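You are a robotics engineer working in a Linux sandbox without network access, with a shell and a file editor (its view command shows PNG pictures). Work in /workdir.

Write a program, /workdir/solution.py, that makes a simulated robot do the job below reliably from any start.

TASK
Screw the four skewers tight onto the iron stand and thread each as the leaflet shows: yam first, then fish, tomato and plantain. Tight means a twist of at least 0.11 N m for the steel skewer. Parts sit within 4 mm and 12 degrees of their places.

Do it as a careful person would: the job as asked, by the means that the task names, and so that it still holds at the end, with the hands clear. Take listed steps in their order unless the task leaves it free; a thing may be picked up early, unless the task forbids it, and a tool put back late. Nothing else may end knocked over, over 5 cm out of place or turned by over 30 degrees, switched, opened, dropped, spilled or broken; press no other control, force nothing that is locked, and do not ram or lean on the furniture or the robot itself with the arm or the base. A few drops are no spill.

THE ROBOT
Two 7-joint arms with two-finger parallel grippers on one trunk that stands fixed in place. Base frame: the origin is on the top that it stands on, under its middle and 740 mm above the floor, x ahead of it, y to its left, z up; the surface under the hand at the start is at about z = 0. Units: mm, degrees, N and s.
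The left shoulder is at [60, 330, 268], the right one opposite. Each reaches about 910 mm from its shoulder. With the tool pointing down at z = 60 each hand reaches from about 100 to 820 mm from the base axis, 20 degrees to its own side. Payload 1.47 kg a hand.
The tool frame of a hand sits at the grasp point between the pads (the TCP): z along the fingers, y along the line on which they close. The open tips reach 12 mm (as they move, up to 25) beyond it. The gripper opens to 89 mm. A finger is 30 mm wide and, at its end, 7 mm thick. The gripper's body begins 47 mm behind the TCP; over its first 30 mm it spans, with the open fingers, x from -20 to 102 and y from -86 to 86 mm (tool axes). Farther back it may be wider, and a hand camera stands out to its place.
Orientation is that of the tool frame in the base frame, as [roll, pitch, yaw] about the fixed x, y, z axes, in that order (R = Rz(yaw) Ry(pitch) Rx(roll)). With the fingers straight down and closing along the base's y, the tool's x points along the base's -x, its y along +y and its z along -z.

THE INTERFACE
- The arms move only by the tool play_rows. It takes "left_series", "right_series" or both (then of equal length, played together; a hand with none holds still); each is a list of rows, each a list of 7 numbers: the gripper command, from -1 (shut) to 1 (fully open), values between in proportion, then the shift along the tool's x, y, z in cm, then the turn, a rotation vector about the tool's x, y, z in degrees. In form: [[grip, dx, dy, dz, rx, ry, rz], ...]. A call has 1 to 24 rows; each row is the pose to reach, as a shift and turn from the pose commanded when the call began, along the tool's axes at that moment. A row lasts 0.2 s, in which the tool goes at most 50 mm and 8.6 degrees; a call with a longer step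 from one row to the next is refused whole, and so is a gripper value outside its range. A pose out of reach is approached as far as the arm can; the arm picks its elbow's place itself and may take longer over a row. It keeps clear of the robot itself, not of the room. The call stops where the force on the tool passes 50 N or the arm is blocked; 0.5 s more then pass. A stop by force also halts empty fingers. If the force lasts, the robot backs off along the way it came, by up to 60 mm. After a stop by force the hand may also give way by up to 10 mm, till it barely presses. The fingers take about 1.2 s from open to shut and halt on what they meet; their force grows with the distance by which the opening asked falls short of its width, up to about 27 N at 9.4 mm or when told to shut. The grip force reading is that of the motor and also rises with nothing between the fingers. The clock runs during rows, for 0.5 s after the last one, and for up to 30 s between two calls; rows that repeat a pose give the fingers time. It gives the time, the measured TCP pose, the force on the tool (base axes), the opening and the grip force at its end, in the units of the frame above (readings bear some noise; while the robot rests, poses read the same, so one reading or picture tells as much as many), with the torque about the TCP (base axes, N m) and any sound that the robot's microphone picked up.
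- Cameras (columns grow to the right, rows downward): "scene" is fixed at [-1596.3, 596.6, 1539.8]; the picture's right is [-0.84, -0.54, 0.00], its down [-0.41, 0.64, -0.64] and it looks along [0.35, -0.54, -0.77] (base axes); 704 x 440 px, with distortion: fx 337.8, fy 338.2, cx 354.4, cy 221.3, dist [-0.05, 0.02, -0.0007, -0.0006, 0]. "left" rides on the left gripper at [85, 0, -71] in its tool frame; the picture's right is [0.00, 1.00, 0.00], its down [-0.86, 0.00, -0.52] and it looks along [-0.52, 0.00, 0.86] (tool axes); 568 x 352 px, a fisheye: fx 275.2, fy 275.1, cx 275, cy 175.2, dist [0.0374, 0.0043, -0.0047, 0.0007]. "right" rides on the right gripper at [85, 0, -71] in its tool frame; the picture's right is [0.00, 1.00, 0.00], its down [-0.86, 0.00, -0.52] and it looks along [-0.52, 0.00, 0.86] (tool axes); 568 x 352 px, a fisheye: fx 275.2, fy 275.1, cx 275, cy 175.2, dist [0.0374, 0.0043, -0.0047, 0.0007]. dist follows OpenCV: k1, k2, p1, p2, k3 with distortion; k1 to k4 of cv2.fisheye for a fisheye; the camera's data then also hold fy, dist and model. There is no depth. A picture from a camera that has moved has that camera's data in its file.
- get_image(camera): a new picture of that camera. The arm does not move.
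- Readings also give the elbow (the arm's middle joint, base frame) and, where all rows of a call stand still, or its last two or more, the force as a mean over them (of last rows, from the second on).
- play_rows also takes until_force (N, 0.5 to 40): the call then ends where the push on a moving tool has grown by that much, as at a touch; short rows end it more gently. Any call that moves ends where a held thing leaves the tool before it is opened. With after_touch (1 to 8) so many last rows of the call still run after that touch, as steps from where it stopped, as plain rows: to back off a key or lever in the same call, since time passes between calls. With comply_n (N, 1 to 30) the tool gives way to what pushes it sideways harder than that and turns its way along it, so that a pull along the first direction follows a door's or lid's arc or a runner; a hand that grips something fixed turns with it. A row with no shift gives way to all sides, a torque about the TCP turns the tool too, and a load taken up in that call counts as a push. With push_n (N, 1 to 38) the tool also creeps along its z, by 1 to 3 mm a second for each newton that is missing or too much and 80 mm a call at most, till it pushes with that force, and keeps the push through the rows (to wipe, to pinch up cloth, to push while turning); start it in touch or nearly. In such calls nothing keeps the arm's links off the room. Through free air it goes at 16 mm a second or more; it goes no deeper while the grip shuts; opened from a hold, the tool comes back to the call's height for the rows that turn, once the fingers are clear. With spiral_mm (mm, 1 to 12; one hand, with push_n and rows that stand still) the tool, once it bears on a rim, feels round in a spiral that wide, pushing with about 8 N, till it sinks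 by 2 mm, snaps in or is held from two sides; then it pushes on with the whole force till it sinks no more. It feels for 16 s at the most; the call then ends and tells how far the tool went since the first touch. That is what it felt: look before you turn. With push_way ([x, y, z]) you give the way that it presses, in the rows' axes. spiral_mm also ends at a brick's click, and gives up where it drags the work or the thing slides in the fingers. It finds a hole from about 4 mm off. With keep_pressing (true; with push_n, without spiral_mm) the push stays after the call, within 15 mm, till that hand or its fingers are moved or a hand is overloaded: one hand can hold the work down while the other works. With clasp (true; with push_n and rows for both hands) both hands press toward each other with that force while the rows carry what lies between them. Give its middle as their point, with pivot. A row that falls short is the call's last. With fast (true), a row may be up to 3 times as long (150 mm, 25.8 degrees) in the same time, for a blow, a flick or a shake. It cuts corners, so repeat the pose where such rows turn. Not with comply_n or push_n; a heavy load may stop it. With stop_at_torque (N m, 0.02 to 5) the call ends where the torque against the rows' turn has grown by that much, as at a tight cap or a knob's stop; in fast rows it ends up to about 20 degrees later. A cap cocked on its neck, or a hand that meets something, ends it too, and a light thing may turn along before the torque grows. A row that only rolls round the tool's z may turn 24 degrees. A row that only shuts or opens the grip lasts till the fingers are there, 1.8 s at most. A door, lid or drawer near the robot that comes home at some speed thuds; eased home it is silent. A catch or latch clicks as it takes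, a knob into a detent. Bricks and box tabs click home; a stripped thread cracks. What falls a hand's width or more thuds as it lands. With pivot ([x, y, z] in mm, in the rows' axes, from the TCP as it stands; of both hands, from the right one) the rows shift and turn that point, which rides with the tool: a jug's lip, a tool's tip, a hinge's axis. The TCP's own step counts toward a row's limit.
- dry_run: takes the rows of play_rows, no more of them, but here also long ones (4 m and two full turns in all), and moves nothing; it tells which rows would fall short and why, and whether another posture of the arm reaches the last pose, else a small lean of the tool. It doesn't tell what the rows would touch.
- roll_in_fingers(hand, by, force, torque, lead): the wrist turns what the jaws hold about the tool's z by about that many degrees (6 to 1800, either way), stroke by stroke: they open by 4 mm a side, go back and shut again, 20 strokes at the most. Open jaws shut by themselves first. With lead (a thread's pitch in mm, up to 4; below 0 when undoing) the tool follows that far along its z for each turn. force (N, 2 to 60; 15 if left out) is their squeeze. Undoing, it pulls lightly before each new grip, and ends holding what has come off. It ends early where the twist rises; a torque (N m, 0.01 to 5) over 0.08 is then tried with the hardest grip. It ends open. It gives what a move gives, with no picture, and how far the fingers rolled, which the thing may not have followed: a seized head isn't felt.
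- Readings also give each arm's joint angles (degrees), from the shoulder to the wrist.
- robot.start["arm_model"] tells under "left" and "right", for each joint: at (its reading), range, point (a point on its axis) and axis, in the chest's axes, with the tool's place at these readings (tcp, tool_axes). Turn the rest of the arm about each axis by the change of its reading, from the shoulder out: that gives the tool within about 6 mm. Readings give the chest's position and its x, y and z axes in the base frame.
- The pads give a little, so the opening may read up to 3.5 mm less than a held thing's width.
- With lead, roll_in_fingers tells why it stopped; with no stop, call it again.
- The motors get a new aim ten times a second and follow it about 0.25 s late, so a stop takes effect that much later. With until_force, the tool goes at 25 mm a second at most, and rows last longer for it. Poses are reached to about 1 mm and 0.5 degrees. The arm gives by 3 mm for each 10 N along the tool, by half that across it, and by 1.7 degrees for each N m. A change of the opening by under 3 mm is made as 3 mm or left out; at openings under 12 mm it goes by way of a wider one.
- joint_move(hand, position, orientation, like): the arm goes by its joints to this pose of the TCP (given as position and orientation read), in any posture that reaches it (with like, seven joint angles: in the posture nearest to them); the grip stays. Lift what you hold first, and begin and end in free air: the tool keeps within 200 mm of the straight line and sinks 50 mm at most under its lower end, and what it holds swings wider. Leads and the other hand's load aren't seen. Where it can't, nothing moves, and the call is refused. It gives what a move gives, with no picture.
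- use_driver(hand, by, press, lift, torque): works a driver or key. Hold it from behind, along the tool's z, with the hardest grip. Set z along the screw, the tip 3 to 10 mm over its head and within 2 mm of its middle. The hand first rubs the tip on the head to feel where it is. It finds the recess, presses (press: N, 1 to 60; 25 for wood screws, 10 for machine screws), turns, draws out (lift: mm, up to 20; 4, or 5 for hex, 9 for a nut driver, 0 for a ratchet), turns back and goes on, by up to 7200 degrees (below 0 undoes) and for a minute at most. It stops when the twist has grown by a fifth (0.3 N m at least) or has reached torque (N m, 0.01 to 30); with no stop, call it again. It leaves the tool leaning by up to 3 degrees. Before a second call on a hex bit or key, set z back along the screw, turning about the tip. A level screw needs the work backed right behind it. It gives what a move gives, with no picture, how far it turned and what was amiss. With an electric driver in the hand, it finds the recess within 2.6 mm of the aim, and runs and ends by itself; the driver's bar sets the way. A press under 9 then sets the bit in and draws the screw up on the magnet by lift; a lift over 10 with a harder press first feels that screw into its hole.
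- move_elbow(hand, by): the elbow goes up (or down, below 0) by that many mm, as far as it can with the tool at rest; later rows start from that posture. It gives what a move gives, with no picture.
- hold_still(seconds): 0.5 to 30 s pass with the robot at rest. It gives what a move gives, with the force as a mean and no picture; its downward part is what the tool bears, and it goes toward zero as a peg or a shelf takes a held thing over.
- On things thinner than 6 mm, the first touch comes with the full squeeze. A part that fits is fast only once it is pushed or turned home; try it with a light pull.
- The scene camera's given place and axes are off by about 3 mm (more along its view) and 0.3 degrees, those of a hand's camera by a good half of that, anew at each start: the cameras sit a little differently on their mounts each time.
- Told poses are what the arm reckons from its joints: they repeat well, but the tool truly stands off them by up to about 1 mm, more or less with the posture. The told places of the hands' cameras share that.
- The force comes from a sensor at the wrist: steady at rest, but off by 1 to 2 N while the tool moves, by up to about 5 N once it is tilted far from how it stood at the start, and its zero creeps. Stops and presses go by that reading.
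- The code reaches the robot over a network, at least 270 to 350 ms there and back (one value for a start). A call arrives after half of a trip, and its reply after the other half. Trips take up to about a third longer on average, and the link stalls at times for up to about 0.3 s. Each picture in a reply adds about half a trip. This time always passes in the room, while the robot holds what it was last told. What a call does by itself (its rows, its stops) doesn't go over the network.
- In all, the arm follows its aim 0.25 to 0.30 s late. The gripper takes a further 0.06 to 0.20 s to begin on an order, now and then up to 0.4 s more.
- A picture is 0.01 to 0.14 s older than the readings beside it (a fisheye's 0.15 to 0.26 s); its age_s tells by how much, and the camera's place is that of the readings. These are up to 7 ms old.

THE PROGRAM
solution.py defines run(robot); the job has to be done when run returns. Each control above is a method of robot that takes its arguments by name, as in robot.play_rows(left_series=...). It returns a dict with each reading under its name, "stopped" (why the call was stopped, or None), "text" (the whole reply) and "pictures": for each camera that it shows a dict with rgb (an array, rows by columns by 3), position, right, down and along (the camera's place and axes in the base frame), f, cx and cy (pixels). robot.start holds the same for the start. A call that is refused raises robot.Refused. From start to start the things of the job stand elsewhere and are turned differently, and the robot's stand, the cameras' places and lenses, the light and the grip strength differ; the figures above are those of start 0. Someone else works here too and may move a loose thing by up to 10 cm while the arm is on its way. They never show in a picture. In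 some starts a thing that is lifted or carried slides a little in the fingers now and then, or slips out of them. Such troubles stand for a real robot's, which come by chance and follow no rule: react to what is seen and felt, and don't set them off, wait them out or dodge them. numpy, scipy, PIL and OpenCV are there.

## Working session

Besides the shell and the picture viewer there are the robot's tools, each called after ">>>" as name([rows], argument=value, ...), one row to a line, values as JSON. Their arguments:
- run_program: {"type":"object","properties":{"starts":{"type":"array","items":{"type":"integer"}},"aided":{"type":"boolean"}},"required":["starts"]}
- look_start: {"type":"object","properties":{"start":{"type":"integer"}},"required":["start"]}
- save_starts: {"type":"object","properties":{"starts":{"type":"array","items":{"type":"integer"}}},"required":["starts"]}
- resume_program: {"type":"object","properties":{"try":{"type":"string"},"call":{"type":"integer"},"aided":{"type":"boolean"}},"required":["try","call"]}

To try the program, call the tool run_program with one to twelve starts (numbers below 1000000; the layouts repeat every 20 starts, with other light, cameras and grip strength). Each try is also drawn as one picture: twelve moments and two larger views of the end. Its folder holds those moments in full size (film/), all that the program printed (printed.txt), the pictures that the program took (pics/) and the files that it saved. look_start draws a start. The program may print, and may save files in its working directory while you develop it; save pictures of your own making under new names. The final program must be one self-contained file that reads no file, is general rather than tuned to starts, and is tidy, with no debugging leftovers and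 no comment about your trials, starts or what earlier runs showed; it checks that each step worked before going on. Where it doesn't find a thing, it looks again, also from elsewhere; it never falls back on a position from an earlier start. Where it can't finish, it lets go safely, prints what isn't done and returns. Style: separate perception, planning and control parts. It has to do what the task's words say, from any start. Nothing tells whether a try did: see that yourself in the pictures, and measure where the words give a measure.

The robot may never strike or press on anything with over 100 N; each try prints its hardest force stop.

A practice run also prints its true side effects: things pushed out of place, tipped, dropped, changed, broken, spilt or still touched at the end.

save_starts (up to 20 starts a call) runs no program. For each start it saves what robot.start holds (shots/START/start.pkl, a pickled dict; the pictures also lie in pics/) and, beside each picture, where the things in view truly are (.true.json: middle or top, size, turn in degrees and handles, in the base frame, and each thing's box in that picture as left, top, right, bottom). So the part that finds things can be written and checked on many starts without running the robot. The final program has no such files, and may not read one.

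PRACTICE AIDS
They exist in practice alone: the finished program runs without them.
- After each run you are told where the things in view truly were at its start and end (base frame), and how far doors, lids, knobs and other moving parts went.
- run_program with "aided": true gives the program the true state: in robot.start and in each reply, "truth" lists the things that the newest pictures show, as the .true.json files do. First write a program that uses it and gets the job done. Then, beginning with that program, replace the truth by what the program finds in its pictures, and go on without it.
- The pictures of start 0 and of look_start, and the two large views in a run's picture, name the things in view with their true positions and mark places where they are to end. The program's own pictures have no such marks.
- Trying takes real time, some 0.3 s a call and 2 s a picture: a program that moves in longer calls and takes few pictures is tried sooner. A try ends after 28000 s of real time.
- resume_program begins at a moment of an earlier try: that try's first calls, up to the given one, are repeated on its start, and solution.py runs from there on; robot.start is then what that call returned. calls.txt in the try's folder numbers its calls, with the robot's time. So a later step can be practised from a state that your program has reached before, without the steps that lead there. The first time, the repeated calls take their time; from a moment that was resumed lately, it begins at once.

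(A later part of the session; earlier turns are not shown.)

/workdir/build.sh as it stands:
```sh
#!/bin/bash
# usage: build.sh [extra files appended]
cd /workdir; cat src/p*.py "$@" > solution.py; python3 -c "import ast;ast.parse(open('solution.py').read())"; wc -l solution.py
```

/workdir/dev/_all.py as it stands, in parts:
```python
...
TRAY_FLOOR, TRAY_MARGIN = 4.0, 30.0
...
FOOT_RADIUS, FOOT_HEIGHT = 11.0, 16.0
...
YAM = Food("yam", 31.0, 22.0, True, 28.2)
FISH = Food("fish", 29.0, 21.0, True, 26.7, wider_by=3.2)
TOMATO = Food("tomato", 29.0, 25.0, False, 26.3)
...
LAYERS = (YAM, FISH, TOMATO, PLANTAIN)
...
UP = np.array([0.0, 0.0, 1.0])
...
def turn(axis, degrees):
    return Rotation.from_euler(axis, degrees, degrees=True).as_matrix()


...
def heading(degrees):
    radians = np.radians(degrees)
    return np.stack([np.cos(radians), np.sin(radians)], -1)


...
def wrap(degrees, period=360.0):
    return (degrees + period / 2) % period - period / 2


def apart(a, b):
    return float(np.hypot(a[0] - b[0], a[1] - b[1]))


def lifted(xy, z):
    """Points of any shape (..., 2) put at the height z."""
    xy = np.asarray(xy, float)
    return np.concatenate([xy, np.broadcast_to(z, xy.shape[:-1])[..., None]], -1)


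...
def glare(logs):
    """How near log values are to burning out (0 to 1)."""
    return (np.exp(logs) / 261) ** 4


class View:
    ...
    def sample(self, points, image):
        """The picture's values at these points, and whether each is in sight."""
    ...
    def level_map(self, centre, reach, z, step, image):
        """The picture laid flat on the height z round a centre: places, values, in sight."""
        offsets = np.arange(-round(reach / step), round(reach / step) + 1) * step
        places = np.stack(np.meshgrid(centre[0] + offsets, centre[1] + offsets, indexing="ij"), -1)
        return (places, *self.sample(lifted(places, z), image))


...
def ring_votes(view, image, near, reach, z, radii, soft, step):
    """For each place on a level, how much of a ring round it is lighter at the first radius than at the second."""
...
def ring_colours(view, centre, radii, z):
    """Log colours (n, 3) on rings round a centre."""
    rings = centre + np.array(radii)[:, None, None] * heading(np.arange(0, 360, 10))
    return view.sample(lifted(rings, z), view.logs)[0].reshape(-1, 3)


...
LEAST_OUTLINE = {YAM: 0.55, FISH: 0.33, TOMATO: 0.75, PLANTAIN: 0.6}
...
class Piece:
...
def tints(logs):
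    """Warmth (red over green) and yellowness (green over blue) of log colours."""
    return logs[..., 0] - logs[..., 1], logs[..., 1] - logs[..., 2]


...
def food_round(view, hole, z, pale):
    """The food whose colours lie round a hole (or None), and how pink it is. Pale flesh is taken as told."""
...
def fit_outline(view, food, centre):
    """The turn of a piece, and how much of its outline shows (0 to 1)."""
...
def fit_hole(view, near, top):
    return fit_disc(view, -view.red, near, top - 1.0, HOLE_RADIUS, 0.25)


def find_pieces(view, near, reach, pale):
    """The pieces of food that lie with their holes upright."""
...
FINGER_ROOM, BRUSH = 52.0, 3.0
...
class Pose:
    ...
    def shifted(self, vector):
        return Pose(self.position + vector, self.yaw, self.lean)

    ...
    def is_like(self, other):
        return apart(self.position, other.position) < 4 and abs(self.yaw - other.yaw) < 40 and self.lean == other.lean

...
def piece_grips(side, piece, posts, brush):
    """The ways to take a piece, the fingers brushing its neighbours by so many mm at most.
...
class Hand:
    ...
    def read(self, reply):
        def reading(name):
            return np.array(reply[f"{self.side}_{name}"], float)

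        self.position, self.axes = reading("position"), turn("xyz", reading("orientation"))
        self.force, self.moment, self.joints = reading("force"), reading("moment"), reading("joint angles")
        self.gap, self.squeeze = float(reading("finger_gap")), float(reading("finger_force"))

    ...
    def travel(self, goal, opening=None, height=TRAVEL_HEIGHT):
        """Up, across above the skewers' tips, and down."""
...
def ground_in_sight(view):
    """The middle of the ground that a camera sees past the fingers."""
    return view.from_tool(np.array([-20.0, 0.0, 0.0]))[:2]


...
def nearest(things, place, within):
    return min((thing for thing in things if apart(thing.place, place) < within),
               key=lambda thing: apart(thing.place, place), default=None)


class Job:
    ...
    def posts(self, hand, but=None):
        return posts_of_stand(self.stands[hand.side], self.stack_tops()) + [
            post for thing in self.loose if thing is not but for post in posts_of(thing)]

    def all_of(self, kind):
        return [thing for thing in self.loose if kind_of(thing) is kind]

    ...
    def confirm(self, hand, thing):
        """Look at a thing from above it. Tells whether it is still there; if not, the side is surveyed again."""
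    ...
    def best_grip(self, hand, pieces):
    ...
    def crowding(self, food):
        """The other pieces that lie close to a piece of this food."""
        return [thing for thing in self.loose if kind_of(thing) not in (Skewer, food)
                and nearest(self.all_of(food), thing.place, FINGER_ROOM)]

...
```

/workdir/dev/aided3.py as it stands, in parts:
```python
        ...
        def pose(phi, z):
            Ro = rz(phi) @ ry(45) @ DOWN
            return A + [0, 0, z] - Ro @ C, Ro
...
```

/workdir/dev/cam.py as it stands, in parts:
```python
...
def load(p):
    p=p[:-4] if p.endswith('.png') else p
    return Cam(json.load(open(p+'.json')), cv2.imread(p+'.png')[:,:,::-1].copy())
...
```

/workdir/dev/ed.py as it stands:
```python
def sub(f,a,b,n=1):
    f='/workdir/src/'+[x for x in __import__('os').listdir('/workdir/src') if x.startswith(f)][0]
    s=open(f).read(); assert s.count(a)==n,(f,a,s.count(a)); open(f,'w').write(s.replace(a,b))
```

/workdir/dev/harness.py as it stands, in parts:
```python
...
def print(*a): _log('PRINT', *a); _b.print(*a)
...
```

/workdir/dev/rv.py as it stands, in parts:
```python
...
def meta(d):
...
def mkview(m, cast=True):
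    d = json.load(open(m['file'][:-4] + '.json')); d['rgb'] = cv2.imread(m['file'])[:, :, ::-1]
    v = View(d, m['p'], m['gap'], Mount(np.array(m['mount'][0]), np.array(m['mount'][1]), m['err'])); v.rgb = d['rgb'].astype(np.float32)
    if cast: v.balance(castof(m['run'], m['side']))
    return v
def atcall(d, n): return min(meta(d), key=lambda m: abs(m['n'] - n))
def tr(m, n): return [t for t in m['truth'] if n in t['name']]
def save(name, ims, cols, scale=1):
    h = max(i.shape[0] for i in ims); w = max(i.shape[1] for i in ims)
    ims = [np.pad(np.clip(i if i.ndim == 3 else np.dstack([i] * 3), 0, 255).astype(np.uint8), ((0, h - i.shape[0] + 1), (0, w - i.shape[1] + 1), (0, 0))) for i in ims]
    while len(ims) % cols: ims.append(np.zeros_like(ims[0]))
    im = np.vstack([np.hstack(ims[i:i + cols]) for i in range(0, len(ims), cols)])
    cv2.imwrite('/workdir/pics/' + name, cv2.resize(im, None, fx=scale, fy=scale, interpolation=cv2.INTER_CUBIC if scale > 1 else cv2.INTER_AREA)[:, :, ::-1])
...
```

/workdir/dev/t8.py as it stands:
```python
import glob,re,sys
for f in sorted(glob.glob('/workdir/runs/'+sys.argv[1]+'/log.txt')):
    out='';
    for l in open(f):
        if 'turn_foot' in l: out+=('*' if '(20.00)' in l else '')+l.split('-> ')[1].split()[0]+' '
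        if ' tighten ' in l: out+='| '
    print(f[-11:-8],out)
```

View /workdir/pics/a.png

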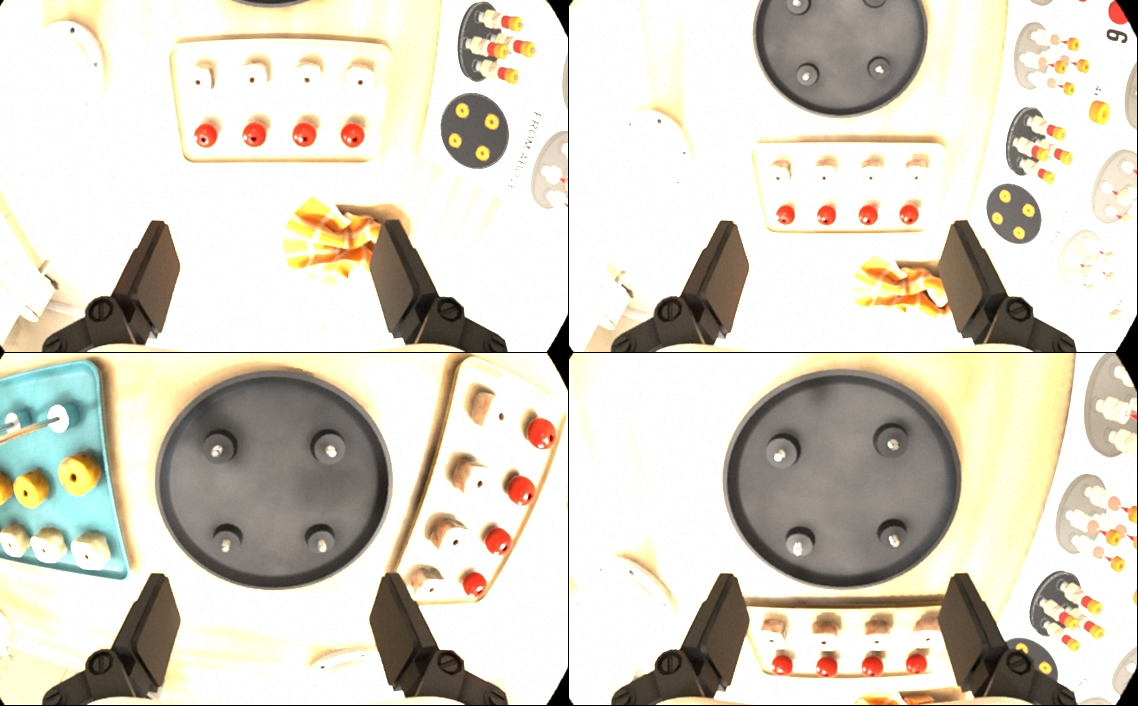

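```bash
cd /workdir/dev; cat > t44.py <<'E'
from rv import *
M=meta(sys.argv[1])
ms=[m for m in M if m['side']=='right' and m['tag'] in('survey_views',)][:8]+[m for m in M if m['side']=='right' and m['tag'] in('confirm',)][:2]
ims=[]
for m in ms:
    v=mkview(m); print('--',m['n'],m['tag'],m['p'])
    z=26.; places,votes=ring_votes(v,v.red,ground_in_sight(v),220,z,(7.,1.),0.4,1.25)
    for t in tr(m,'fish')+tr(m,'tomato'):
        f=FISH if 'fish' in t['name'] else TOMATO
        c=np.array(t['centre'][:2]); top=4+f.height
        if not v.sample(lifted(c+12*heading(np.arange(0,360,30.)),top),v.red)[1].all(): continue
        near=np.linalg.norm(places-c,axis=-1)<5
        if not near.any(): continue
        vv=ndimage.gaussian_filter(votes,0.6); g=places[near][np.argmax(vv[near])]
        food,pink=food_round(v,g,z,FISH)
        h,q=fit_hole(v,c,top); yaw,o=fit_outline(v,f,h)
        print('  %6s votes %.2f %s hole %.2f err %s outline %.2f yaw %d'%(f.name,vv[near].max(),food and food.name,q,h-c,o,yaw))
        if len(ims)<40: ims.append(v.level_map(c,32,top,0.5,v.rgb)[1])
save('a.png',ims,10)
E
python3 t44.py 058_start1035
```

```text
-- 3 survey_views [ 329.2 -390.6  239.7]
    fish votes 0.79 fish hole 0.60 err [-1.7 -1. ] outline 0.06 yaw -12
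    fish votes 0.87 fish hole 0.67 err [-1.  -0.7] outline 0.16 yaw 0
    fish votes 0.84 fish hole 0.60 err [-1.  -0.6] outline 0.16 yaw 21
    fish votes 0.88 fish hole 0.72 err [-0.5 -0.8] outline 0.26 yaw 6
  tomato votes 0.86 fish hole 0.72 err [-1.6 -1.5] outline 0.93 yaw 0
  tomato votes 0.88 tomato hole 0.77 err [-1.1 -1.4] outline 0.94 yaw 0
  tomato votes 0.85 tomato hole 0.68 err [-0.7 -1.4] outline 0.98 yaw 0
  tomato votes 0.85 tomato hole 0.74 err [-0.2 -1.4] outline 0.98 yaw 0
-- 5 survey_views [ 329.9 -269.7  240.2]
    fish votes 0.51 fish hole 0.36 err [-2. -2.] outline 0.08 yaw -21
    fish votes 0.61 fish hole 0.38 err [-0.1 -1.9] outline 0.09 yaw -27
    fish votes 0.51 fish hole 0.33 err [-1.9 -2.1] outline 0.09 yaw 33
    fish votes 0.48 fish hole 0.31 err [ 0.3 -0.7] outline 0.11 yaw 39
  tomato votes 0.26 fish hole 0.27 err [-2.39 -3.89] outline 0.89 yaw 0
  tomato votes 0.55 tomato hole 0.46 err [-1.2  -3.39] outline 0.92 yaw 0
  tomato votes 0.39 fish hole 0.33 err [-0.9  -3.59] outline 0.94 yaw 0
  tomato votes 0.45 fish hole 0.38 err [-0.3 -2.7] outline 0.94 yaw 0
-- 7 survey_views [ 329.7 -110.1  239.9]
    fish votes -1.00 fish hole 0.14 err [-2.5  -3.89] outline 0.13 yaw 0
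    fish votes -1.00 fish hole 0.12 err [-2.1  -3.89] outline 0.16 yaw 9
    fish votes -1.00 fish hole 0.20 err [-1.1 -3.1] outline 0.12 yaw 18
    fish votes -1.00 fish hole 0.17 err [-1.79 -3.89] outline 0.16 yaw 24
-- 51 survey_views [ 329.  -389.9  240.2]
    fish votes 0.85 fish hole 0.63 err [-2.1 -0.5] outline 0.10 yaw -12
    fish votes 0.71 fish hole 0.51 err [-1.31 -0.2 ] outline 0.22 yaw 3
    fish votes 0.74 fish hole 0.51 err [-1.3 -0.3] outline 0.17 yaw 21
    fish votes 0.80 fish hole 0.54 err [-0.7 -0.2] outline 0.20 yaw -36
  tomato votes 0.87 fish hole 0.69 err [-2.1 -0.9] outline 0.91 yaw 0
  tomato votes 0.87 tomato hole 0.69 err [-1.5 -1.2] outline 0.94 yaw 0
  tomato votes 0.89 tomato hole 0.74 err [-1.1 -1.2] outline 0.98 yaw 0
  tomato votes 0.84 plantain hole 0.67 err [-0.7 -1.1] outline 0.98 yaw 0
-- 53 survey_views [ 329.6 -269.9  239.9]
    fish votes 0.58 fish hole 0.41 err [-2.6 -1.5] outline 0.11 yaw -18
    fish votes 0.73 fish hole 0.47 err [-1.8 -1.4] outline 0.10 yaw 3
    fish votes 0.56 fish hole 0.38 err [-1.5 -1.4] outline 0.09 yaw 33
    fish votes 0.72 fish hole 0.48 err [-0.7 -1.7] outline 0.09 yaw 36
  tomato votes 0.39 fish hole 0.37 err [-2.7  -3.59] outline 0.89 yaw 0
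  tomato votes 0.50 tomato hole 0.40 err [-1.6 -2.8] outline 0.94 yaw 0
  tomato votes 0.46 fish hole 0.38 err [-1.5 -3. ] outline 0.96 yaw 0
  tomato votes 0.44 fish hole 0.36 err [-0.4 -3.1] outline 0.95 yaw 0
-- 55 survey_views [ 329.5 -109.8  239.9]
    fish votes -1.00 fish hole 0.16 err [-2.4  -3.39] outline 0.16 yaw 3
    fish votes -1.00 fish hole 0.20 err [-2.1 -2.9] outline 0.17 yaw 9
    fish votes -1.00 fish hole 0.27 err [-2.1 -3. ] outline 0.15 yaw 18
    fish votes -1.00 fish hole 0.23 err [-0.4 -2.7] outline 0.17 yaw 24
-- 57 survey_views [ 299.2 -480.2  239.6]
    fish votes 0.80 fish hole 0.68 err [-0.6  0.1] outline 0.49 yaw 3
    fish votes 0.67 fish hole 0.51 err [-0.7  0.3] outline 0.42 yaw 3
    fish votes 0.57 fish hole 0.41 err [-0.4 -0.1] outline 0.47 yaw -6
  tomato votes 0.91 tomato hole 0.79 err [-1.2 -0.1] outline 0.98 yaw 0
  tomato votes 0.80 tomato hole 0.63 err [-0.9 -0.3] outline 0.99 yaw 0
  tomato votes 0.69 tomato hole 0.56 err [-0.4 -0.5] outline 0.99 yaw 0
  tomato votes 0.53 tomato hole 0.43 err [-0.1 -0.7] outline 0.98 yaw 0
-- 59 survey_views [ 279.2 -350.4  240. ]
    fish votes 0.65 fish hole 0.40 err [-1.5 -1.9] outline 0.17 yaw -12
    fish votes 0.61 fish hole 0.37 err [-0.2 -1. ] outline 0.14 yaw 9
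    fish votes 0.38 fish hole 0.26 err [-0.7 -3. ] outline 0.11 yaw 12
    fish votes 0.21 fish hole 0.16 err [ 0.6 -0.5] outline 0.20 yaw -12
  tomato votes 0.79 plantain hole 0.67 err [-0.4 -2.3] outline 0.97 yaw 0
  tomato votes 0.79 tomato hole 0.63 err [ 0.  -2.4] outline 0.97 yaw 0
  tomato votes 0.28 fish hole 0.25 err [-0.3 -2.3] outline 0.97 yaw 0
  tomato votes 0.32 fish hole 0.27 err [ 0.7 -2.9] outline 0.96 yaw 0
-- 606 confirm [ 245.6 -432.1   95.3]
    fish votes 0.98 fish hole 0.96 err [-0.31  0.3 ] outline 0.28 yaw -12
  tomato votes 0.99 tomato hole 0.99 err [-0.8 -0.9] outline 0.96 yaw 0
  tomato votes 0.99 tomato hole 0.98 err [-0.1 -0.8] outline 0.99 yaw 0
  tomato votes 0.95 tomato hole 0.92 err [ 0.5 -0.8] outline 0.99 yaw 0
  tomato votes 0.89 plantain hole 0.70 err [ 1.2 -1. ] outline 0.98 yaw 0
-- 616 confirm [ 244.5 -431.    95.2]
    fish votes 0.96 fish hole 0.93 err [-0.3  0.2] outline 0.26 yaw 12
  tomato votes 0.99 fish hole 0.97 err [-0.7 -1. ] outline 0.95 yaw 0
  tomato votes 0.98 tomato hole 0.96 err [ 0.  -0.8] outline 0.99 yaw 0
  tomato votes 0.95 tomato hole 0.87 err [ 0.8 -0.9] outline 0.98 yaw 0
  tomato votes 0.80 plantain hole 0.59 err [ 1.5 -1.1] outline 0.98 yaw 0
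```

View /workdir/pics/a.png

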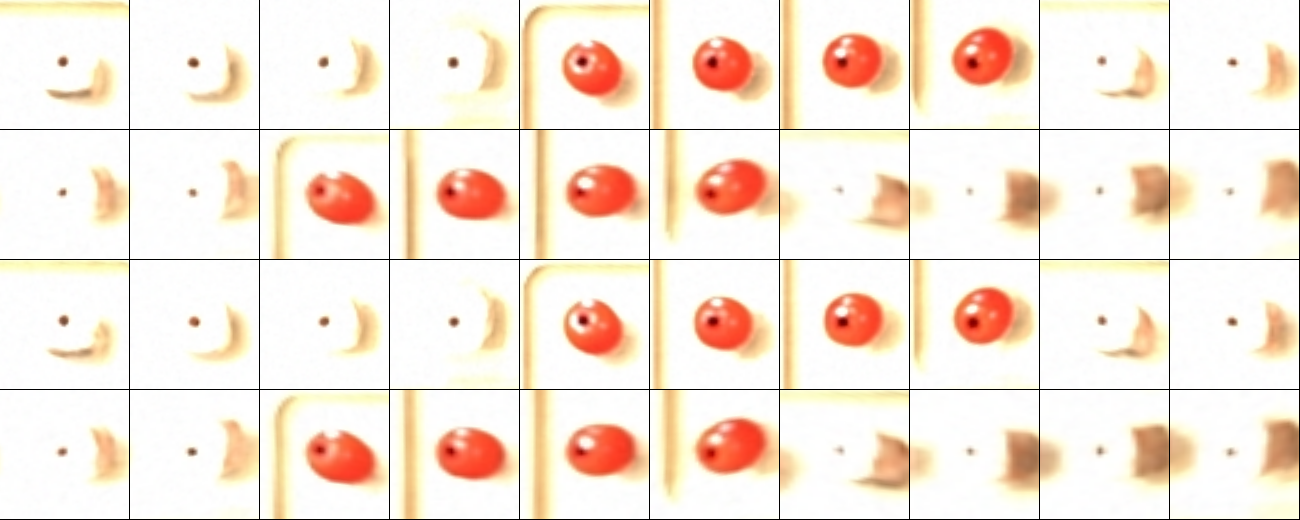

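```bash
cd /workdir/dev; cat > t45.py <<'E'
"""regression of find_pieces over logged views"""
from rv import *
import pickle, multiprocessing as mp, collections
def job(d):
    out=[]
    M=meta(d)
    ms=[m for m in M if m['tag']=='survey_views'][:13]+[m for m in M if m['tag']=='confirm'][4::2]
    for m in ms:
        v=mkview(m); near,reach=(ground_in_sight(v),220) if m['tag']=='survey_views' else (m['p'][:2],90)
        st=tr(m,'stand')
        if not st: continue
        sc=st[0]['centre']
        P=[p for p in find_pieces(v,near,reach,YAM if m['side']=='left' else FISH) if apart(p.place,sc)>97 and (p.place[1]>sc[1])==(m['side']=='left')]
        T=[(f,t) for t in m['truth'] for f in LAYERS if f.name in t['name']]
        for p in P:
            f,t=min(T,key=lambda ft:apart(ft[1]['centre'],p.place),default=(None,None))
            if t is None or apart(t['centre'],p.place)>10:
                res='unlisted'
            else: res='ok' if f is p.food else 'wrong '+f.name
            out.append((os.path.basename(d),m['n'],m['tag'],p.food.name,res,p.place.round(),round(p.quality,2),wrap(p.yaw-t['yaw'],90) if res=='ok' else 0))
    return out
if __name__=='__main__':
    D={}
    for d in sorted(glob.glob('/workdir/runs/*/meta.json')):
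        d=os.path.dirname(d)
        if os.path.exists(d+'/log.txt') and 'first_look' in open(d+'/log.txt').read() and os.path.basename(d)>='019': D[d.split('_start')[1]]=d
    with mp.Pool(2) as P: R=sum(P.map(job,list(D.values()),1),[])
    pickle.dump(R,open(sys.argv[1],'wb'))
    print(len(D),collections.Counter((r[3],r[4]) for r in R).most_common())
    for r in R:
        if r[4].startswith('wrong'): print(r)
E
export OMP_NUM_THREADS=1; time python3 t45.py /tmp/before.pkl | cut -c1-400 | head -50
```

```text
80 [(('tomato', 'ok'), 1830), (('fish', 'ok'), 1506), (('plantain', 'ok'), 1062), (('yam', 'ok'), 1000), (('plantain', 'unlisted'), 256), (('yam', 'unlisted'), 14), (('fish', 'wrong tomato'), 1)]
('058_start1035', 63, 'survey_views', 'fish', 'wrong tomato', array([ 246., -432.]), 1.33, 0)
real	0m54.773s
user	1m39.817s
sys	0m4.965s
```

```bash
cd /workdir/dev; cat > /tmp/e.py <<'E'
from ed import sub
sub('p3','''    warmths, yellows = tints(ring_colours(view, hole, [5.0, 7.0, 9.0, 11.0], z))
    if np.percentile(warmths - yellows, 75) > 0.45:
        return TOMATO, 0.0
''','''    logs = ring_colours(view, hole, [5.0, 7.0, 9.0, 11.0, 13.0], z)
    if np.percentile(np.subtract(*tints(logs)) + 0.15 * glare(logs[:, 0]), 80) > 0.5:
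        return TOMATO, 0.0
''')
sub('p3','''        if hole < 0.75:
            continue
        yaw, outline = fit_outline(view, food, centre)
        if outline > LEAST_OUTLINE[food]:
            found.append(Piece(food, centre, yaw, hole + outline, pinkness))
''','''        # Where the picture burns out, holes look smaller and too little of an outline is left to tell the turn.
        burnt = np.median(glare(ring_colours(view, centre, [8.0, 20.0], top)[:, 1])) ** 2
        if hole < 0.75 - 0.2 * burnt:
            continue
        yaw, outline = fit_outline(view, food, centre)
        if outline > LEAST_OUTLINE[food] * (1 - 0.6 * burnt):
            found.append(Piece(food, centre, yaw if outline > LEAST_OUTLINE[food] else 0.0, hole + outline, pinkness))
''')
sub('p6','''    def best_grip(self, hand, pieces):
        for brush in (0.0, BRUSH):
            grips = [grip for piece in pieces
                     for grip in piece_grips(hand.side, piece, self.posts(hand, but=piece), brush)
                     if not any(grip.pose.is_like(pose) for pose in self.refused)]
            if grips:
                return max(grips, key=lambda grip: grip.merit)
        return None
''','''    def best_grip(self, hand, pieces, bonus=lambda grip: 0.0):
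        for brush in (0.0, BRUSH):
            grips = [grip for piece in pieces
                     for grip in piece_grips(hand.side, piece, self.posts(hand, but=piece), brush)
                     if not any(grip.pose.is_like(pose) for pose in self.refused)]
            if grips:
                return max(grips, key=lambda grip: grip.merit + bonus(grip))
        return None
''')
E
grep -n "confirm (left, yam" ../runs/058_start1150/log.txt | head -12; python3 - <<'E'
from rv import *
for n in (376,380): m=atcall('058_start1150',n); print(m['p'],Rotation.from_matrix(m['R']).as_euler('xyz',degrees=True),m['gap'])
E
```

```text
48: 642.7 #330 confirm (left, yam@[257.4  94.9]/3 q1.87) -> True 
57: 671.5 #347 confirm (left, yam@[257.  152.6]/0 q1.90) -> True 
66: 701.1 #364 confirm (left, yam@[257.8 -20.9]/-3 q1.97) -> True 
67: 710.3 #368 confirm (left, yam@[258.1 -21. ]/3 q1.94) -> True 
68: 719.4 #372 confirm (left, yam@[258.1 -21.1]/-3 q1.97) -> True 
69: 728.6 #376 confirm (left, yam@[258.5 -21. ]/3 q1.94) -> True 
70: 737.7 #380 confirm (left, yam@[257.9 -20.8]/-3 q1.97) -> True 
71: 746.9 #384 confirm (left, yam@[258.5 -21.1]/3 q1.95) -> True 
72: 756.1 #388 confirm (left, yam@[257.9 -21. ]/-3 q1.97) -> True 
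73: 765.2 #392 confirm (left, yam@[258.4 -21.1]/3 q1.94) -> True 
74: 774.6 #396 confirm (left, yam@[257.9 -21.2]/-3 q1.97) -> True 
75: 783.7 #400 confirm (left, yam@[258.3 -21. ]/3 q1.95) -> True 
[257.9 -21.   95. ] [179.8   0.1  -3.3] 44.8
[258.6 -20.5  94.8] [-179.9   -0.  -177. ] 44.8
```

```bash
cd /workdir/dev; python3 - <<'E'
s=open('/tmp/e.py').read()
i=s.index("sub('p6'")
s=s[:i]+'''sub('p6',"""    def best_grip(self, hand, pieces):
""",'    def grips_on(self, hand, pieces):\\n        """The ways to take one of these pieces, the best first."""\\n')
sub('p6',"""                return max(grips, key=lambda grip: grip.merit)
        return None
""","""                return sorted(grips, key=lambda grip: -grip.merit)
        return []
""")
sub('p6',"""            grip = self.best_grip(hand, self.all_of(food)) or self.best_grip(hand, self.crowding(food))
            if grip is None:
                break
            hand.travel(grip.pose.shifted(64.0 * UP), opening=grip.opening)
            if self.confirm(hand, grip.thing):
                closer = self.best_grip(hand, [grip.thing])
                if closer and abs(closer.pose.yaw - grip.pose.yaw) < 20 and closer.pose.lean == grip.pose.lean:
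                    return hand, closer
""","""            grips = self.grips_on(hand, self.all_of(food)) or self.grips_on(hand, self.crowding(food))
            if not grips:
                break
            planned = grips[0]
            hand.travel(planned.pose.shifted(64.0 * UP), opening=planned.opening)
            if self.confirm(hand, planned.thing):
                for grip in self.grips_on(hand, [planned.thing]):
                    if grip.pose.is_like(planned.pose):
                        return hand, grip
""")
'''
open('/tmp/e.py','w').write(s)
E
PYTHONPATH=. python3 /tmp/e.py; export OMP_NUM_THREADS=1; time python3 t45.py /tmp/after.pkl | cut -c1-400 | head -30; python3 - <<'E'
import pickle, numpy as np
A=pickle.load(open('/tmp/after.pkl','rb')); B=pickle.load(open('/tmp/before.pkl','rb'))
key=lambda r:(r[0],r[1],r[3],tuple(r[5]))
a={key(r):r for r in A}; b={key(r):r for r in B}
print('new'); 
for k in a:
    if k not in b: print(a[k])
print('gone')
for k in b:
    if k not in a: print(b[k])
E
```

```text
80 [(('tomato', 'ok'), 1831), (('fish', 'ok'), 1545), (('plantain', 'ok'), 1062), (('yam', 'ok'), 1000), (('plantain', 'unlisted'), 256), (('yam', 'unlisted'), 14), (('fish', 'unlisted'), 3)]
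new
('019_start420', 5, 'survey_views', 'fish', 'ok', array([ 255., -312.]), 1.31, 0.0)
('019_start421', 5, 'survey_views', 'fish', 'ok', array([ 248., -363.]), 1.31, 0.0)
('019_start423', 7, 'survey_views', 'fish', 'ok', array([ 309., -310.]), 1.27, 8.0)
('019_start427', 519, 'survey_views', 'fish', 'unlisted', array([ 540., -356.]), 1.08, 0)
('019_start429', 7, 'survey_views', 'fish', 'ok', array([ 256., -262.]), 1.27, 0.0)
('019_start429', 464, 'confirm', 'fish', 'ok', array([ 198., -262.]), 1.32, 0.0)
('021_start455', 6, 'survey_views', 'fish', 'ok', array([ 247., -363.]), 1.3, 0.0)
('021_start455', 350, 'survey_views', 'fish', 'ok', array([ 247., -362.]), 1.29, 0.0)
('025_start465', 4, 'survey_views', 'fish', 'ok', array([ 251., -361.]), 1.3, 8.0)
('025_start465', 6, 'survey_views', 'fish', 'ok', array([ 251., -360.]), 1.27, 8.0)
('027_start485', 4, 'survey_views', 'fish', 'ok', array([ 251., -360.]), 1.28, 8.0)
('027_start485', 6, 'survey_views', 'fish', 'ok', array([ 250., -360.]), 1.3, 8.0)
('027_start485', 35, 'survey_views', 'fish', 'ok', array([ 251., -360.]), 1.3, 8.0)
('027_start485', 37, 'survey_views', 'fish', 'ok', array([ 251., -360.]), 1.29, 8.0)
('032_start469', 8, 'survey_views', 'fish', 'ok', array([ 313., -262.]), 1.31, 0.0)
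('032_start469', 8, 'survey_views', 'fish', 'ok', array([ 371., -263.]), 1.29, 0.0)
('036_start505', 6, 'survey_views', 'fish', 'ok', array([ 309., -369.]), 1.29, 8.0)
('036_start505', 38, 'survey_views', 'fish', 'ok', array([ 309., -369.]), 1.29, 8.0)
('036_start505', 453, 'confirm', 'fish', 'ok', array([ 251., -360.]), 1.33, 8.0)
('036_start511', 37, 'survey_views', 'fish', 'ok', array([ 303., -366.]), 1.29, 3.0)
('036_start511', 37, 'survey_views', 'fish', 'ok', array([ 361., -369.]), 1.31, 3.0)
('036_start511', 445, 'confirm', 'fish', 'ok', array([ 246., -364.]), 1.32, 3.0)
('046_start520', 497, 'survey_views', 'fish', 'ok', array([ 255., -312.]), 1.31, 0.0)
('048_start521', 3, 'survey_views', 'fish', 'ok', array([ 247., -363.]), 1.3, 0.0)
('048_start521', 5, 'survey_views', 'fish', 'ok', array([ 363., -362.]), 1.28, 0.0)
('048_start521', 34, 'survey_views', 'fish', 'ok', array([ 247., -362.]), 1.31, 0.0)
('039_start524', 5, 'survey_views', 'fish', 'ok', array([ 247., -361.]), 1.29, 0.0)
('049_start531', 3, 'survey_views', 'fish', 'ok', array([ 245., -366.]), 1.31, 3.0)
('049_start531', 555, 'confirm', 'fish', 'ok', array([ 245., -366.]), 1.32, 3.0)
('058_start533', 6, 'survey_views', 'fish', 'ok', array([ 250., -362.]), 1.24, 1.0)
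('058_start533', 37, 'survey_views', 'fish', 'ok', array([ 250., -362.]), 1.24, 1.0)
('058_start1035', 3, 'survey_views', 'fish', 'unlisted', array([ 422., -540.]), 1.07, 0)
('058_start1035', 3, 'survey_views', 'fish', 'ok', array([ 421., -363.]), 0.98, 0.0)
('058_start1035', 3, 'survey_views', 'fish', 'ok', array([ 305., -363.]), 0.82, 0.0)
('058_start1035', 3, 'survey_views', 'fish', 'ok', array([ 363., -363.]), 0.76, 0.0)
('058_start1035', 51, 'survey_views', 'fish', 'unlisted', array([ 422., -540.]), 0.98, 0)
('058_start1035', 57, 'survey_views', 'fish', 'ok', array([ 305., -362.]), 1.17, 3.0)
('058_start1035', 63, 'survey_views', 'tomato', 'ok', array([ 247., -430.]), 1.72, 0.0)
('058_start1035', 63, 'survey_views', 'fish', 'ok', array([ 305., -363.]), 0.85, 0.0)
('058_start1035', 63, 'survey_views', 'fish', 'ok', array([ 422., -363.]), 0.74, 0.0)
('058_start1035', 606, 'confirm', 'fish', 'ok', array([ 306., -362.]), 1.21, 0.0)
('058_start1035', 606, 'confirm', 'fish', 'ok', array([ 248., -362.]), 1.24, 0.0)
('058_start1135', 6, 'survey_views', 'fish', 'ok', array([ 306., -361.]), 1.27, 0.0)
gone
('058_start1035', 63, 'survey_views', 'fish', 'wrong tomato', array([ 246., -432.]), 1.33, 0)
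real	0m52.994s
user	1m38.271s
sys	0m4.637s
```

```bash
cd /workdir/dev; cat > /tmp/e.py <<'E'
from ed import sub
sub('p6','''        found = find_pieces(view, near, reach, self.pale[side])
''','''        """The loose things that a view shows round a place. A faint piece counts only beside a plain one."""
        found = find_pieces(view, near, reach, self.pale[side])
        plain = [thing for thing in found + self.loose if thing.quality > PLAIN_PIECE]
        found = [piece for piece in found if nearest(plain, piece.place, 80)]
''')
sub('p3','''FALLEN_LEVEL = FOOT_RADIUS + TRAY_FLOOR / 2
''','''PLAIN_PIECE = 1.25
FALLEN_LEVEL = FOOT_RADIUS + TRAY_FLOOR / 2
''')
E
PYTHONPATH=. python3 /tmp/e.py; cd ..; ./build.sh dev/harness.py; awk 'length>120' src/*.py; grep -E "^ *[0-9.]+ #[0-9]+ step" runs/049_*/log.txt runs/058_*/log.txt | awk '{print $NF, $1}' | sort -n | tail -5; python3 dev/t8.py '058_*' | tail -14
```

```text
1737 solution.py
7.7 runs/049_start538/log.txt:1027.2
7.8 runs/058_start1112/log.txt:
8.8 runs/058_start1135/log.txt:
9.7 runs/058_start1112/log.txt:
10.5 runs/049_start537/log.txt:
022 0.22 0.22 | 0.19 0.15 0.07 0.13 0.18 0.12 0.16 0.23 | 0.24 0.16 0.13 0.17 0.24 | 0.26 0.15 0.10 0.16 0.22 | 
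035 0.20 0.14 0.09 0.10 0.13 0.13 0.05 0.16 | 0.20 0.15 0.13 0.11 0.20 | 0.15 0.15 0.16 0.10 0.18 0.07 0.04 0.17 | 0.19 0.12 0.15 0.12 0.18 0.15 0.09 0.19 | 
075 0.12 0.12 0.10 0.07 0.15 0.12 0.10 0.12 | 0.14 0.18 0.14 0.08 0.17 0.07 0.05 0.14 | 0.11 0.13 0.08 0.10 0.16 0.15 0.06 0.17 | 0.13 0.16 0.08 0.07 0.15 0.14 0.08 0.16 | 
112 0.21 0.20 | 0.21 0.24 | 0.22 0.22 | 0.23 0.19 | 
113 0.28 0.20 | 0.28 0.21 | 0.27 0.30 | 0.20 0.25 | 
121 0.22 0.24 | 0.15 0.25 | 0.22 0.23 | 0.19 0.26 | 
123 0.27 0.20 | 0.22 0.22 | 0.23 0.22 | 0.27 0.21 | 
135 0.24 0.24 | 0.27 0.17 0.15 0.24 | 0.30 0.25 | 0.27 0.18 | 
150 0.14 0.25 | 0.12 0.22 | 0.23 0.17 0.06 0.16 0.23 | 0.20 0.20 | 
155 0.24 0.21 | 0.16 0.20 | 0.17 0.26 | 0.25 0.15 0.11 0.19 | 
530 0.20 0.25 | 0.17 0.18 0.14 0.22 | 0.23 0.29 | 0.23 0.18 0.14 0.24 | 
533 0.19 0.10 0.10 0.18 | 0.12 0.17 0.09 0.16 0.15 0.08 0.15 0.13 | 0.20 0.18 0.09 0.12 0.20 | 0.20 0.16 0.05 0.18 | 
```

>>> run_program(starts=[1035,1150,1097,1142], aided=true)

```text
start 1035: the program ran to its end; ended at 2379 s after 1386 calls; force stops 0; side effects: none; picture: runs/059_start1035/film.png
truly, at the start (base frame, mm): iron skewer stand middle [326.0, -195.0, 13.0], turned -85.0 degrees; yam chunk middle [259.0, 152.0, 15.0], turned -90.0 degrees; fish chunk middle [248.0, -362.0, 15.0], turned -90.0 degrees; cherry tomato middle [248.0, -428.0, 17.0], turned -90.0 degrees; plantain chunk middle [323.0, 152.0, 14.0], turned -90.0 degrees; yam chunk middle [259.0, 94.0, 15.0], turned -90.0 degrees; fish chunk middle [306.0, -362.0, 15.0], turned -90.0 degrees; cherry tomato middle [306.0, -428.0, 17.0], turned -90.0 degrees; plantain chunk middle [323.0, 94.0, 14.0], turned -90.0 degrees; yam chunk middle [259.0, 36.0, 15.0],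 turned -90.0 degrees; fish chunk middle [364.0, -362.0, 15.0], turned -90.0 degrees; cherry tomato middle [364.0, -428.0, 17.0], turned -90.0 degrees; plantain chunk middle [323.0, 36.0, 14.0], turned -90.0 degrees; yam chunk middle [259.0, -22.0, 15.0], turned -90.0 degrees; fish chunk middle [422.0, -362.0, 15.0], turned -90.0 degrees; cherry tomato middle [422.0, -428.0, 17.0], turned -90.0 degrees
truly, at the end (base frame, mm): iron skewer stand middle [326.0, -195.0, 13.0], turned -85.0 degrees; yam chunk middle [368.0, -230.0, 43.0], turned -85.0 degrees; fish chunk middle [369.0, -231.0, 65.0], turned -82.0 degrees; cherry tomato middle [248.0, -428.0, 17.0], turned -90.0 degrees; plantain chunk middle [323.0, 152.0, 14.0], turned -90.0 degrees; yam chunk middle [285.0, -159.0, 43.0], turned -69.0 degrees; fish chunk middle [291.0, -236.0, 65.0], turned -85.0 degrees; cherry tomato middle [285.0, -159.0, 88.0], turned -84.0 degrees; plantain chunk middle [284.0, -159.0, 110.0], turned -85.0 degrees; yam chunk middle [291.0, -237.0, 43.0], turned -85.0 degrees; fish chunk middle [364.0, -362.0, 15.0], turned -90.0 degrees; plantain chunk middle [369.0, -230.0, 110.0], turned -85.0 degrees; yam chunk middle [362.0, -153.0, 43.0], turned -93.0 degrees; fish chunk middle [284.0, -159.0, 65.0], turned -85.0 degrees; cherry tomato middle [369.0, -230.0, 88.0], turned -88.0 degrees; plantain chunk middle [291.0, -236.0, 110.0], turned -37.0 degrees
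A part is no longer where it was seen; looking for it again.
A part is no longer where it was seen; looking for it again.
A part is no longer where it was seen; looking for it again.
Setback: no loose fish is in sight.
Setback: no loose fish is in sight.
Setback: no loose fish is in sight.
Setback: no loose fish is in sight.
A part is no longer where it was seen; looking for it again.
A part is no longer where it was seen; looking for it again.
A part is no longer where it was seen; looking for it again.
Setback: no loose fish is in sight.
A part is no longer where it was seen; looking for it again.
Setback: no loose fish is in sight.
Setback: no loose fish is in sight.
Setback: no loose fish is in sight.
Setback: no loose fish is in sight.
Setback: no loose fish is in sight.
Not done: skewer 4 lacks fish, tomato, plantain.

start 1150: the program ran to its end; ended at 1264 s after 719 calls; force stops 0; side effects: none; picture: runs/059_start1150/film.png
truly, at the start (base frame, mm): iron skewer stand middle [286.0, -172.0, 13.0], turned 93.0 degrees; yam chunk middle [259.0, 152.0, 15.0], turned -90.0 degrees; fish chunk middle [248.0, -366.0, 15.0], turned -93.0 degrees; cherry tomato middle [244.0, -432.0, 17.0], turned -93.0 degrees; plantain chunk middle [323.0, 152.0, 14.0], turned -90.0 degrees; yam chunk middle [259.0, 94.0, 15.0], turned -90.0 degrees; fish chunk middle [306.0, -369.0, 15.0], turned -93.0 degrees; cherry tomato middle [302.0, -435.0, 17.0], turned -93.0 degrees; plantain chunk middle [323.0, 94.0, 14.0], turned -90.0 degrees; yam chunk middle [259.0, 36.0, 15.0], turned -90.0 degrees; fish chunk middle [363.0, -372.0, 15.0], turned -93.0 degrees; cherry tomato middle [360.0, -438.0, 17.0], turned -93.0 degrees; plantain chunk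 middle [311.0, 23.0, 14.0], turned -68.0 degrees; yam chunk middle [259.0, -22.0, 15.0], turned -90.0 degrees; fish chunk middle [421.0, -375.0, 15.0], turned -93.0 degrees; cherry tomato middle [418.0, -441.0, 17.0], turned -93.0 degrees
truly, at the end (base frame, mm): iron skewer stand middle [285.0, -172.0, 13.0], turned 92.0 degrees; fish chunk middle [323.0, -131.0, 65.0], turned -88.0 degrees; cherry tomato middle [323.0, -131.0, 88.0], turned -91.0 degrees; plantain chunk middle [245.0, -135.0, 110.0], turned -97.0 degrees; yam chunk middle [248.0, -212.0, 43.0], turned -79.0 degrees; fish chunk middle [244.0, -135.0, 65.0], turned -95.0 degrees; cherry tomato middle [244.0, -135.0, 88.0], turned -91.0 degrees; plantain chunk middle [326.0, -209.0, 110.0], turned -84.0 degrees; yam chunk middle [323.0, -131.0, 43.0], turned -88.0 degrees; fish chunk middle [326.0, -209.0, 65.0], turned -93.0 degrees; plantain chunk middle [247.0, -212.0, 110.0], turned -53.0 degrees; yam chunk middle [245.0, -134.0, 43.0], turned -97.0 degrees; fish chunk middle [248.0, -213.0, 65.0], turned -88.0 degrees; cherry tomato middle [249.0, -213.0, 88.0], turned -91.0 degrees; plantain chunk middle [322.0, -131.0, 110.0], turned 53.0 degrees; steel skewer middle [323.0, -131.0, 78.0], turned -90.0 degrees
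Done. The skewers took 0.23, 0.27, 0.22, 0.25 N m.

start 1097: the program ran to its end; ended at 1274 s after 705 calls; force stops 0; side effects: none; picture: runs/059_start1097/film.png
truly, at the start (base frame, mm): iron skewer stand middle [348.0, -187.0, 13.0], turned 4.0 degrees; yam chunk middle [251.0, 153.0, 15.0], turned -88.0 degrees; fish chunk middle [243.0, -364.0, 15.0], turned -90.0 degrees; cherry tomato middle [243.0, -430.0, 17.0], turned -90.0 degrees; plantain chunk middle [315.0, 155.0, 14.0], turned -88.0 degrees; yam chunk middle [253.0, 95.0, 15.0], turned -88.0 degrees; fish chunk middle [301.0, -364.0, 15.0], turned -90.0 degrees; cherry tomato middle [301.0, -430.0, 17.0], turned -90.0 degrees; plantain chunk middle [317.0, 97.0, 14.0], turned -88.0 degrees; yam chunk middle [256.0, 37.0, 15.0], turned -88.0 degrees; fish chunk middle [359.0, -364.0, 15.0], turned -90.0 degrees; cherry tomato middle [359.0, -430.0, 17.0], turned -90.0 degrees; plantain chunk middle [329.0, 39.0, 14.0], turned -33.0 degrees; yam chunk middle [258.0, -21.0, 15.0], turned -88.0 degrees; fish chunk middle [417.0, -363.0, 15.0], turned -90.0 degrees; cherry tomato middle [417.0, -429.0, 17.0], turned -90.0 degrees
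truly, at the end (base frame, mm): iron skewer stand middle [348.0, -186.0, 13.0], turned 4.0 degrees; yam chunk middle [385.0, -145.0, 43.0], turned -85.0 degrees; fish chunk middle [385.0, -145.0, 65.0], turned -86.0 degrees; cherry tomato middle [384.0, -144.0, 88.0], turned -85.0 degrees; plantain chunk middle [384.0, -145.0, 110.0], turned -80.0 degrees; yam chunk middle [307.0, -151.0, 43.0], turned -79.0 degrees; fish chunk middle [306.0, -150.0, 65.0], turned -90.0 degrees; cherry tomato middle [306.0, -150.0, 88.0], turned -85.0 degrees; plantain chunk middle [307.0, -151.0, 110.0], turned -84.0 degrees; yam chunk middle [390.0, -222.0, 43.0], turned -88.0 degrees; fish chunk middle [390.0, -222.0, 65.0], turned -91.0 degrees; plantain chunk middle [312.0, -228.0, 110.0], turned -30.0 degrees; yam chunk middle [311.0, -228.0, 43.0], turned -87.0 degrees; fish chunk middle [313.0, -228.0, 65.0], turned -84.0 degrees; cherry tomato middle [312.0, -227.0, 88.0], turned -85.0 degrees; plantain chunk middle [390.0, -223.0, 110.0], turned -99.0 degrees
Setback: the fingers closed on no fish.
Done. The skewers took 0.23, 0.20, 0.22, 0.26 N m.

start 1142: the program ran to its end; ended at 1134 s after 618 calls; force stops 0; side effects: none; picture: runs/059_start1142/film.png
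truly, at the start (base frame, mm): iron skewer stand middle [306.0, -188.0, 13.0], turned -87.0 degrees; yam chunk middle [259.0, 152.0, 15.0], turned -90.0 degrees; fish chunk middle [246.0, -359.0, 15.0], turned -86.0 degrees; cherry tomato middle [251.0, -425.0, 17.0], turned -86.0 degrees; plantain chunk middle [323.0, 152.0, 14.0], turned -90.0 degrees; yam chunk middle [259.0, 94.0, 15.0], turned -90.0 degrees; fish chunk middle [304.0, -355.0, 15.0], turned -86.0 degrees; cherry tomato middle [309.0, -421.0, 17.0], turned -86.0 degrees; plantain chunk middle [323.0, 94.0, 14.0], turned -90.0 degrees; yam chunk middle [259.0, 36.0, 15.0], turned -90.0 degrees; fish chunk middle [362.0, -351.0, 15.0], turned -86.0 degrees; cherry tomato middle [367.0, -416.0, 17.0], turned -86.0 degrees; plantain chunk middle [341.0, 34.0, 14.0], turned 171.0 degrees; yam chunk middle [259.0, -22.0, 15.0], turned -90.0 degrees; fish chunk middle [420.0, -346.0, 15.0], turned -86.0 degrees; cherry tomato middle [425.0, -412.0, 17.0], turned -86.0 degrees
truly, at the end (base frame, mm): iron skewer stand middle [306.0, -188.0, 13.0], turned -87.0 degrees; yam chunk middle [344.0, -147.0, 43.0], turned -87.0 degrees; fish chunk middle [344.0, -146.0, 65.0], turned -87.0 degrees; cherry tomato middle [342.0, -146.0, 88.0], turned -82.0 degrees; plantain chunk middle [343.0, -147.0, 110.0], turned -87.0 degrees; yam chunk middle [265.0, -151.0, 43.0], turned -84.0 degrees; fish chunk middle [266.0, -151.0, 65.0], turned -88.0 degrees; cherry tomato middle [265.0, -150.0, 88.0], turned -83.0 degrees; plantain chunk middle [266.0, -150.0, 110.0], turned -88.0 degrees; yam chunk middle [347.0, -225.0, 43.0], turned -87.0 degrees; fish chunk middle [347.0, -225.0, 65.0], turned -88.0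 degrees; plantain chunk middle [269.0, -228.0, 110.0], turned 172.0 degrees; yam chunk middle [269.0, -229.0, 43.0], turned -85.0 degrees; fish chunk middle [269.0, -229.0, 65.0], turned -88.0 degrees; cherry tomato middle [268.0, -228.0, 88.0], turned -82.0 degrees; plantain chunk middle [346.0, -226.0, 110.0], turned -75.0 degrees
Done. The skewers took 0.26, 0.28, 0.33, 0.26 N m.
```

```bash
cd /workdir/dev; grep -E "confirm \(right, fish" ../runs/059_start1035/log.txt | cut -c1-120; python3 - <<'E'
from rv import *
import re
log=open('../runs/059_start1035/log.txt').read()
M=meta('059_start1035'); ims=[]
for m in [m for m in M if m['tag']=='confirm' and m['side']=='right'][:12]:
    v=mkview(m); c=np.array([364.,-362.]); 
    if apart(m['p'],c)>10: continue
    h,q=fit_hole(v,c,25.); yaw,o=fit_outline(v,FISH,h)
    print(m['n'],q,h-c,yaw,o,np.median(glare(ring_colours(v,h,[8.,20.],25.)[:,1]))**2); ims.append(v.rgb)
save('a.png',ims[:2],2)
E
```

```text
1031.0 #561 confirm (right, fish@[ 421.  -362.5]/0 q1.04) -> False 
1046.4 #571 confirm (right, fish@[ 421.  -362.1]/0 q0.84) -> False 
1051.7 #574 confirm (right, fish@[ 305.2 -362.8]/0 q1.07) -> True 
1214.4 #673 confirm (right, fish@[ 243.4 -362.2]/0 q1.27 floor 0.0) -> True 
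1219.7 #677 confirm (right, fish@[ 243.3 -362.5]/0 q1.22 floor 0.0) -> True 
1244.2 #690 confirm (right, fish@[ 309.3 -363.4]/0 q1.11) -> True 
1249.5 #694 confirm (right, fish@[ 308.7 -363.5]/0 q1.06) -> True 
1557.1 #885 confirm (right, fish@[ 421.3 -362.3]/0 q0.89) -> False 
1572.3 #895 confirm (right, fish@[ 421.2 -362.3]/0 q0.81) -> False 
1588.2 #905 confirm (right, fish@[ 244.6 -430.9]/-30 q1.28) -> False 
1680.3 #959 confirm (right, fish@[ 421.  -362.6]/0 q0.84) -> False 
1685.8 #962 confirm (right, fish@[ 421.2 -363. ]/0 q1.10) -> True Traceback (most recent call last):
  File "<stdin>", line 10, in <module>
  File "/workdir/dev/rv.py", line 31, in save
    h = max(i.shape[0] for i in ims); w = max(i.shape[1] for i in ims)
ValueError: max() iterable argument is empty
```

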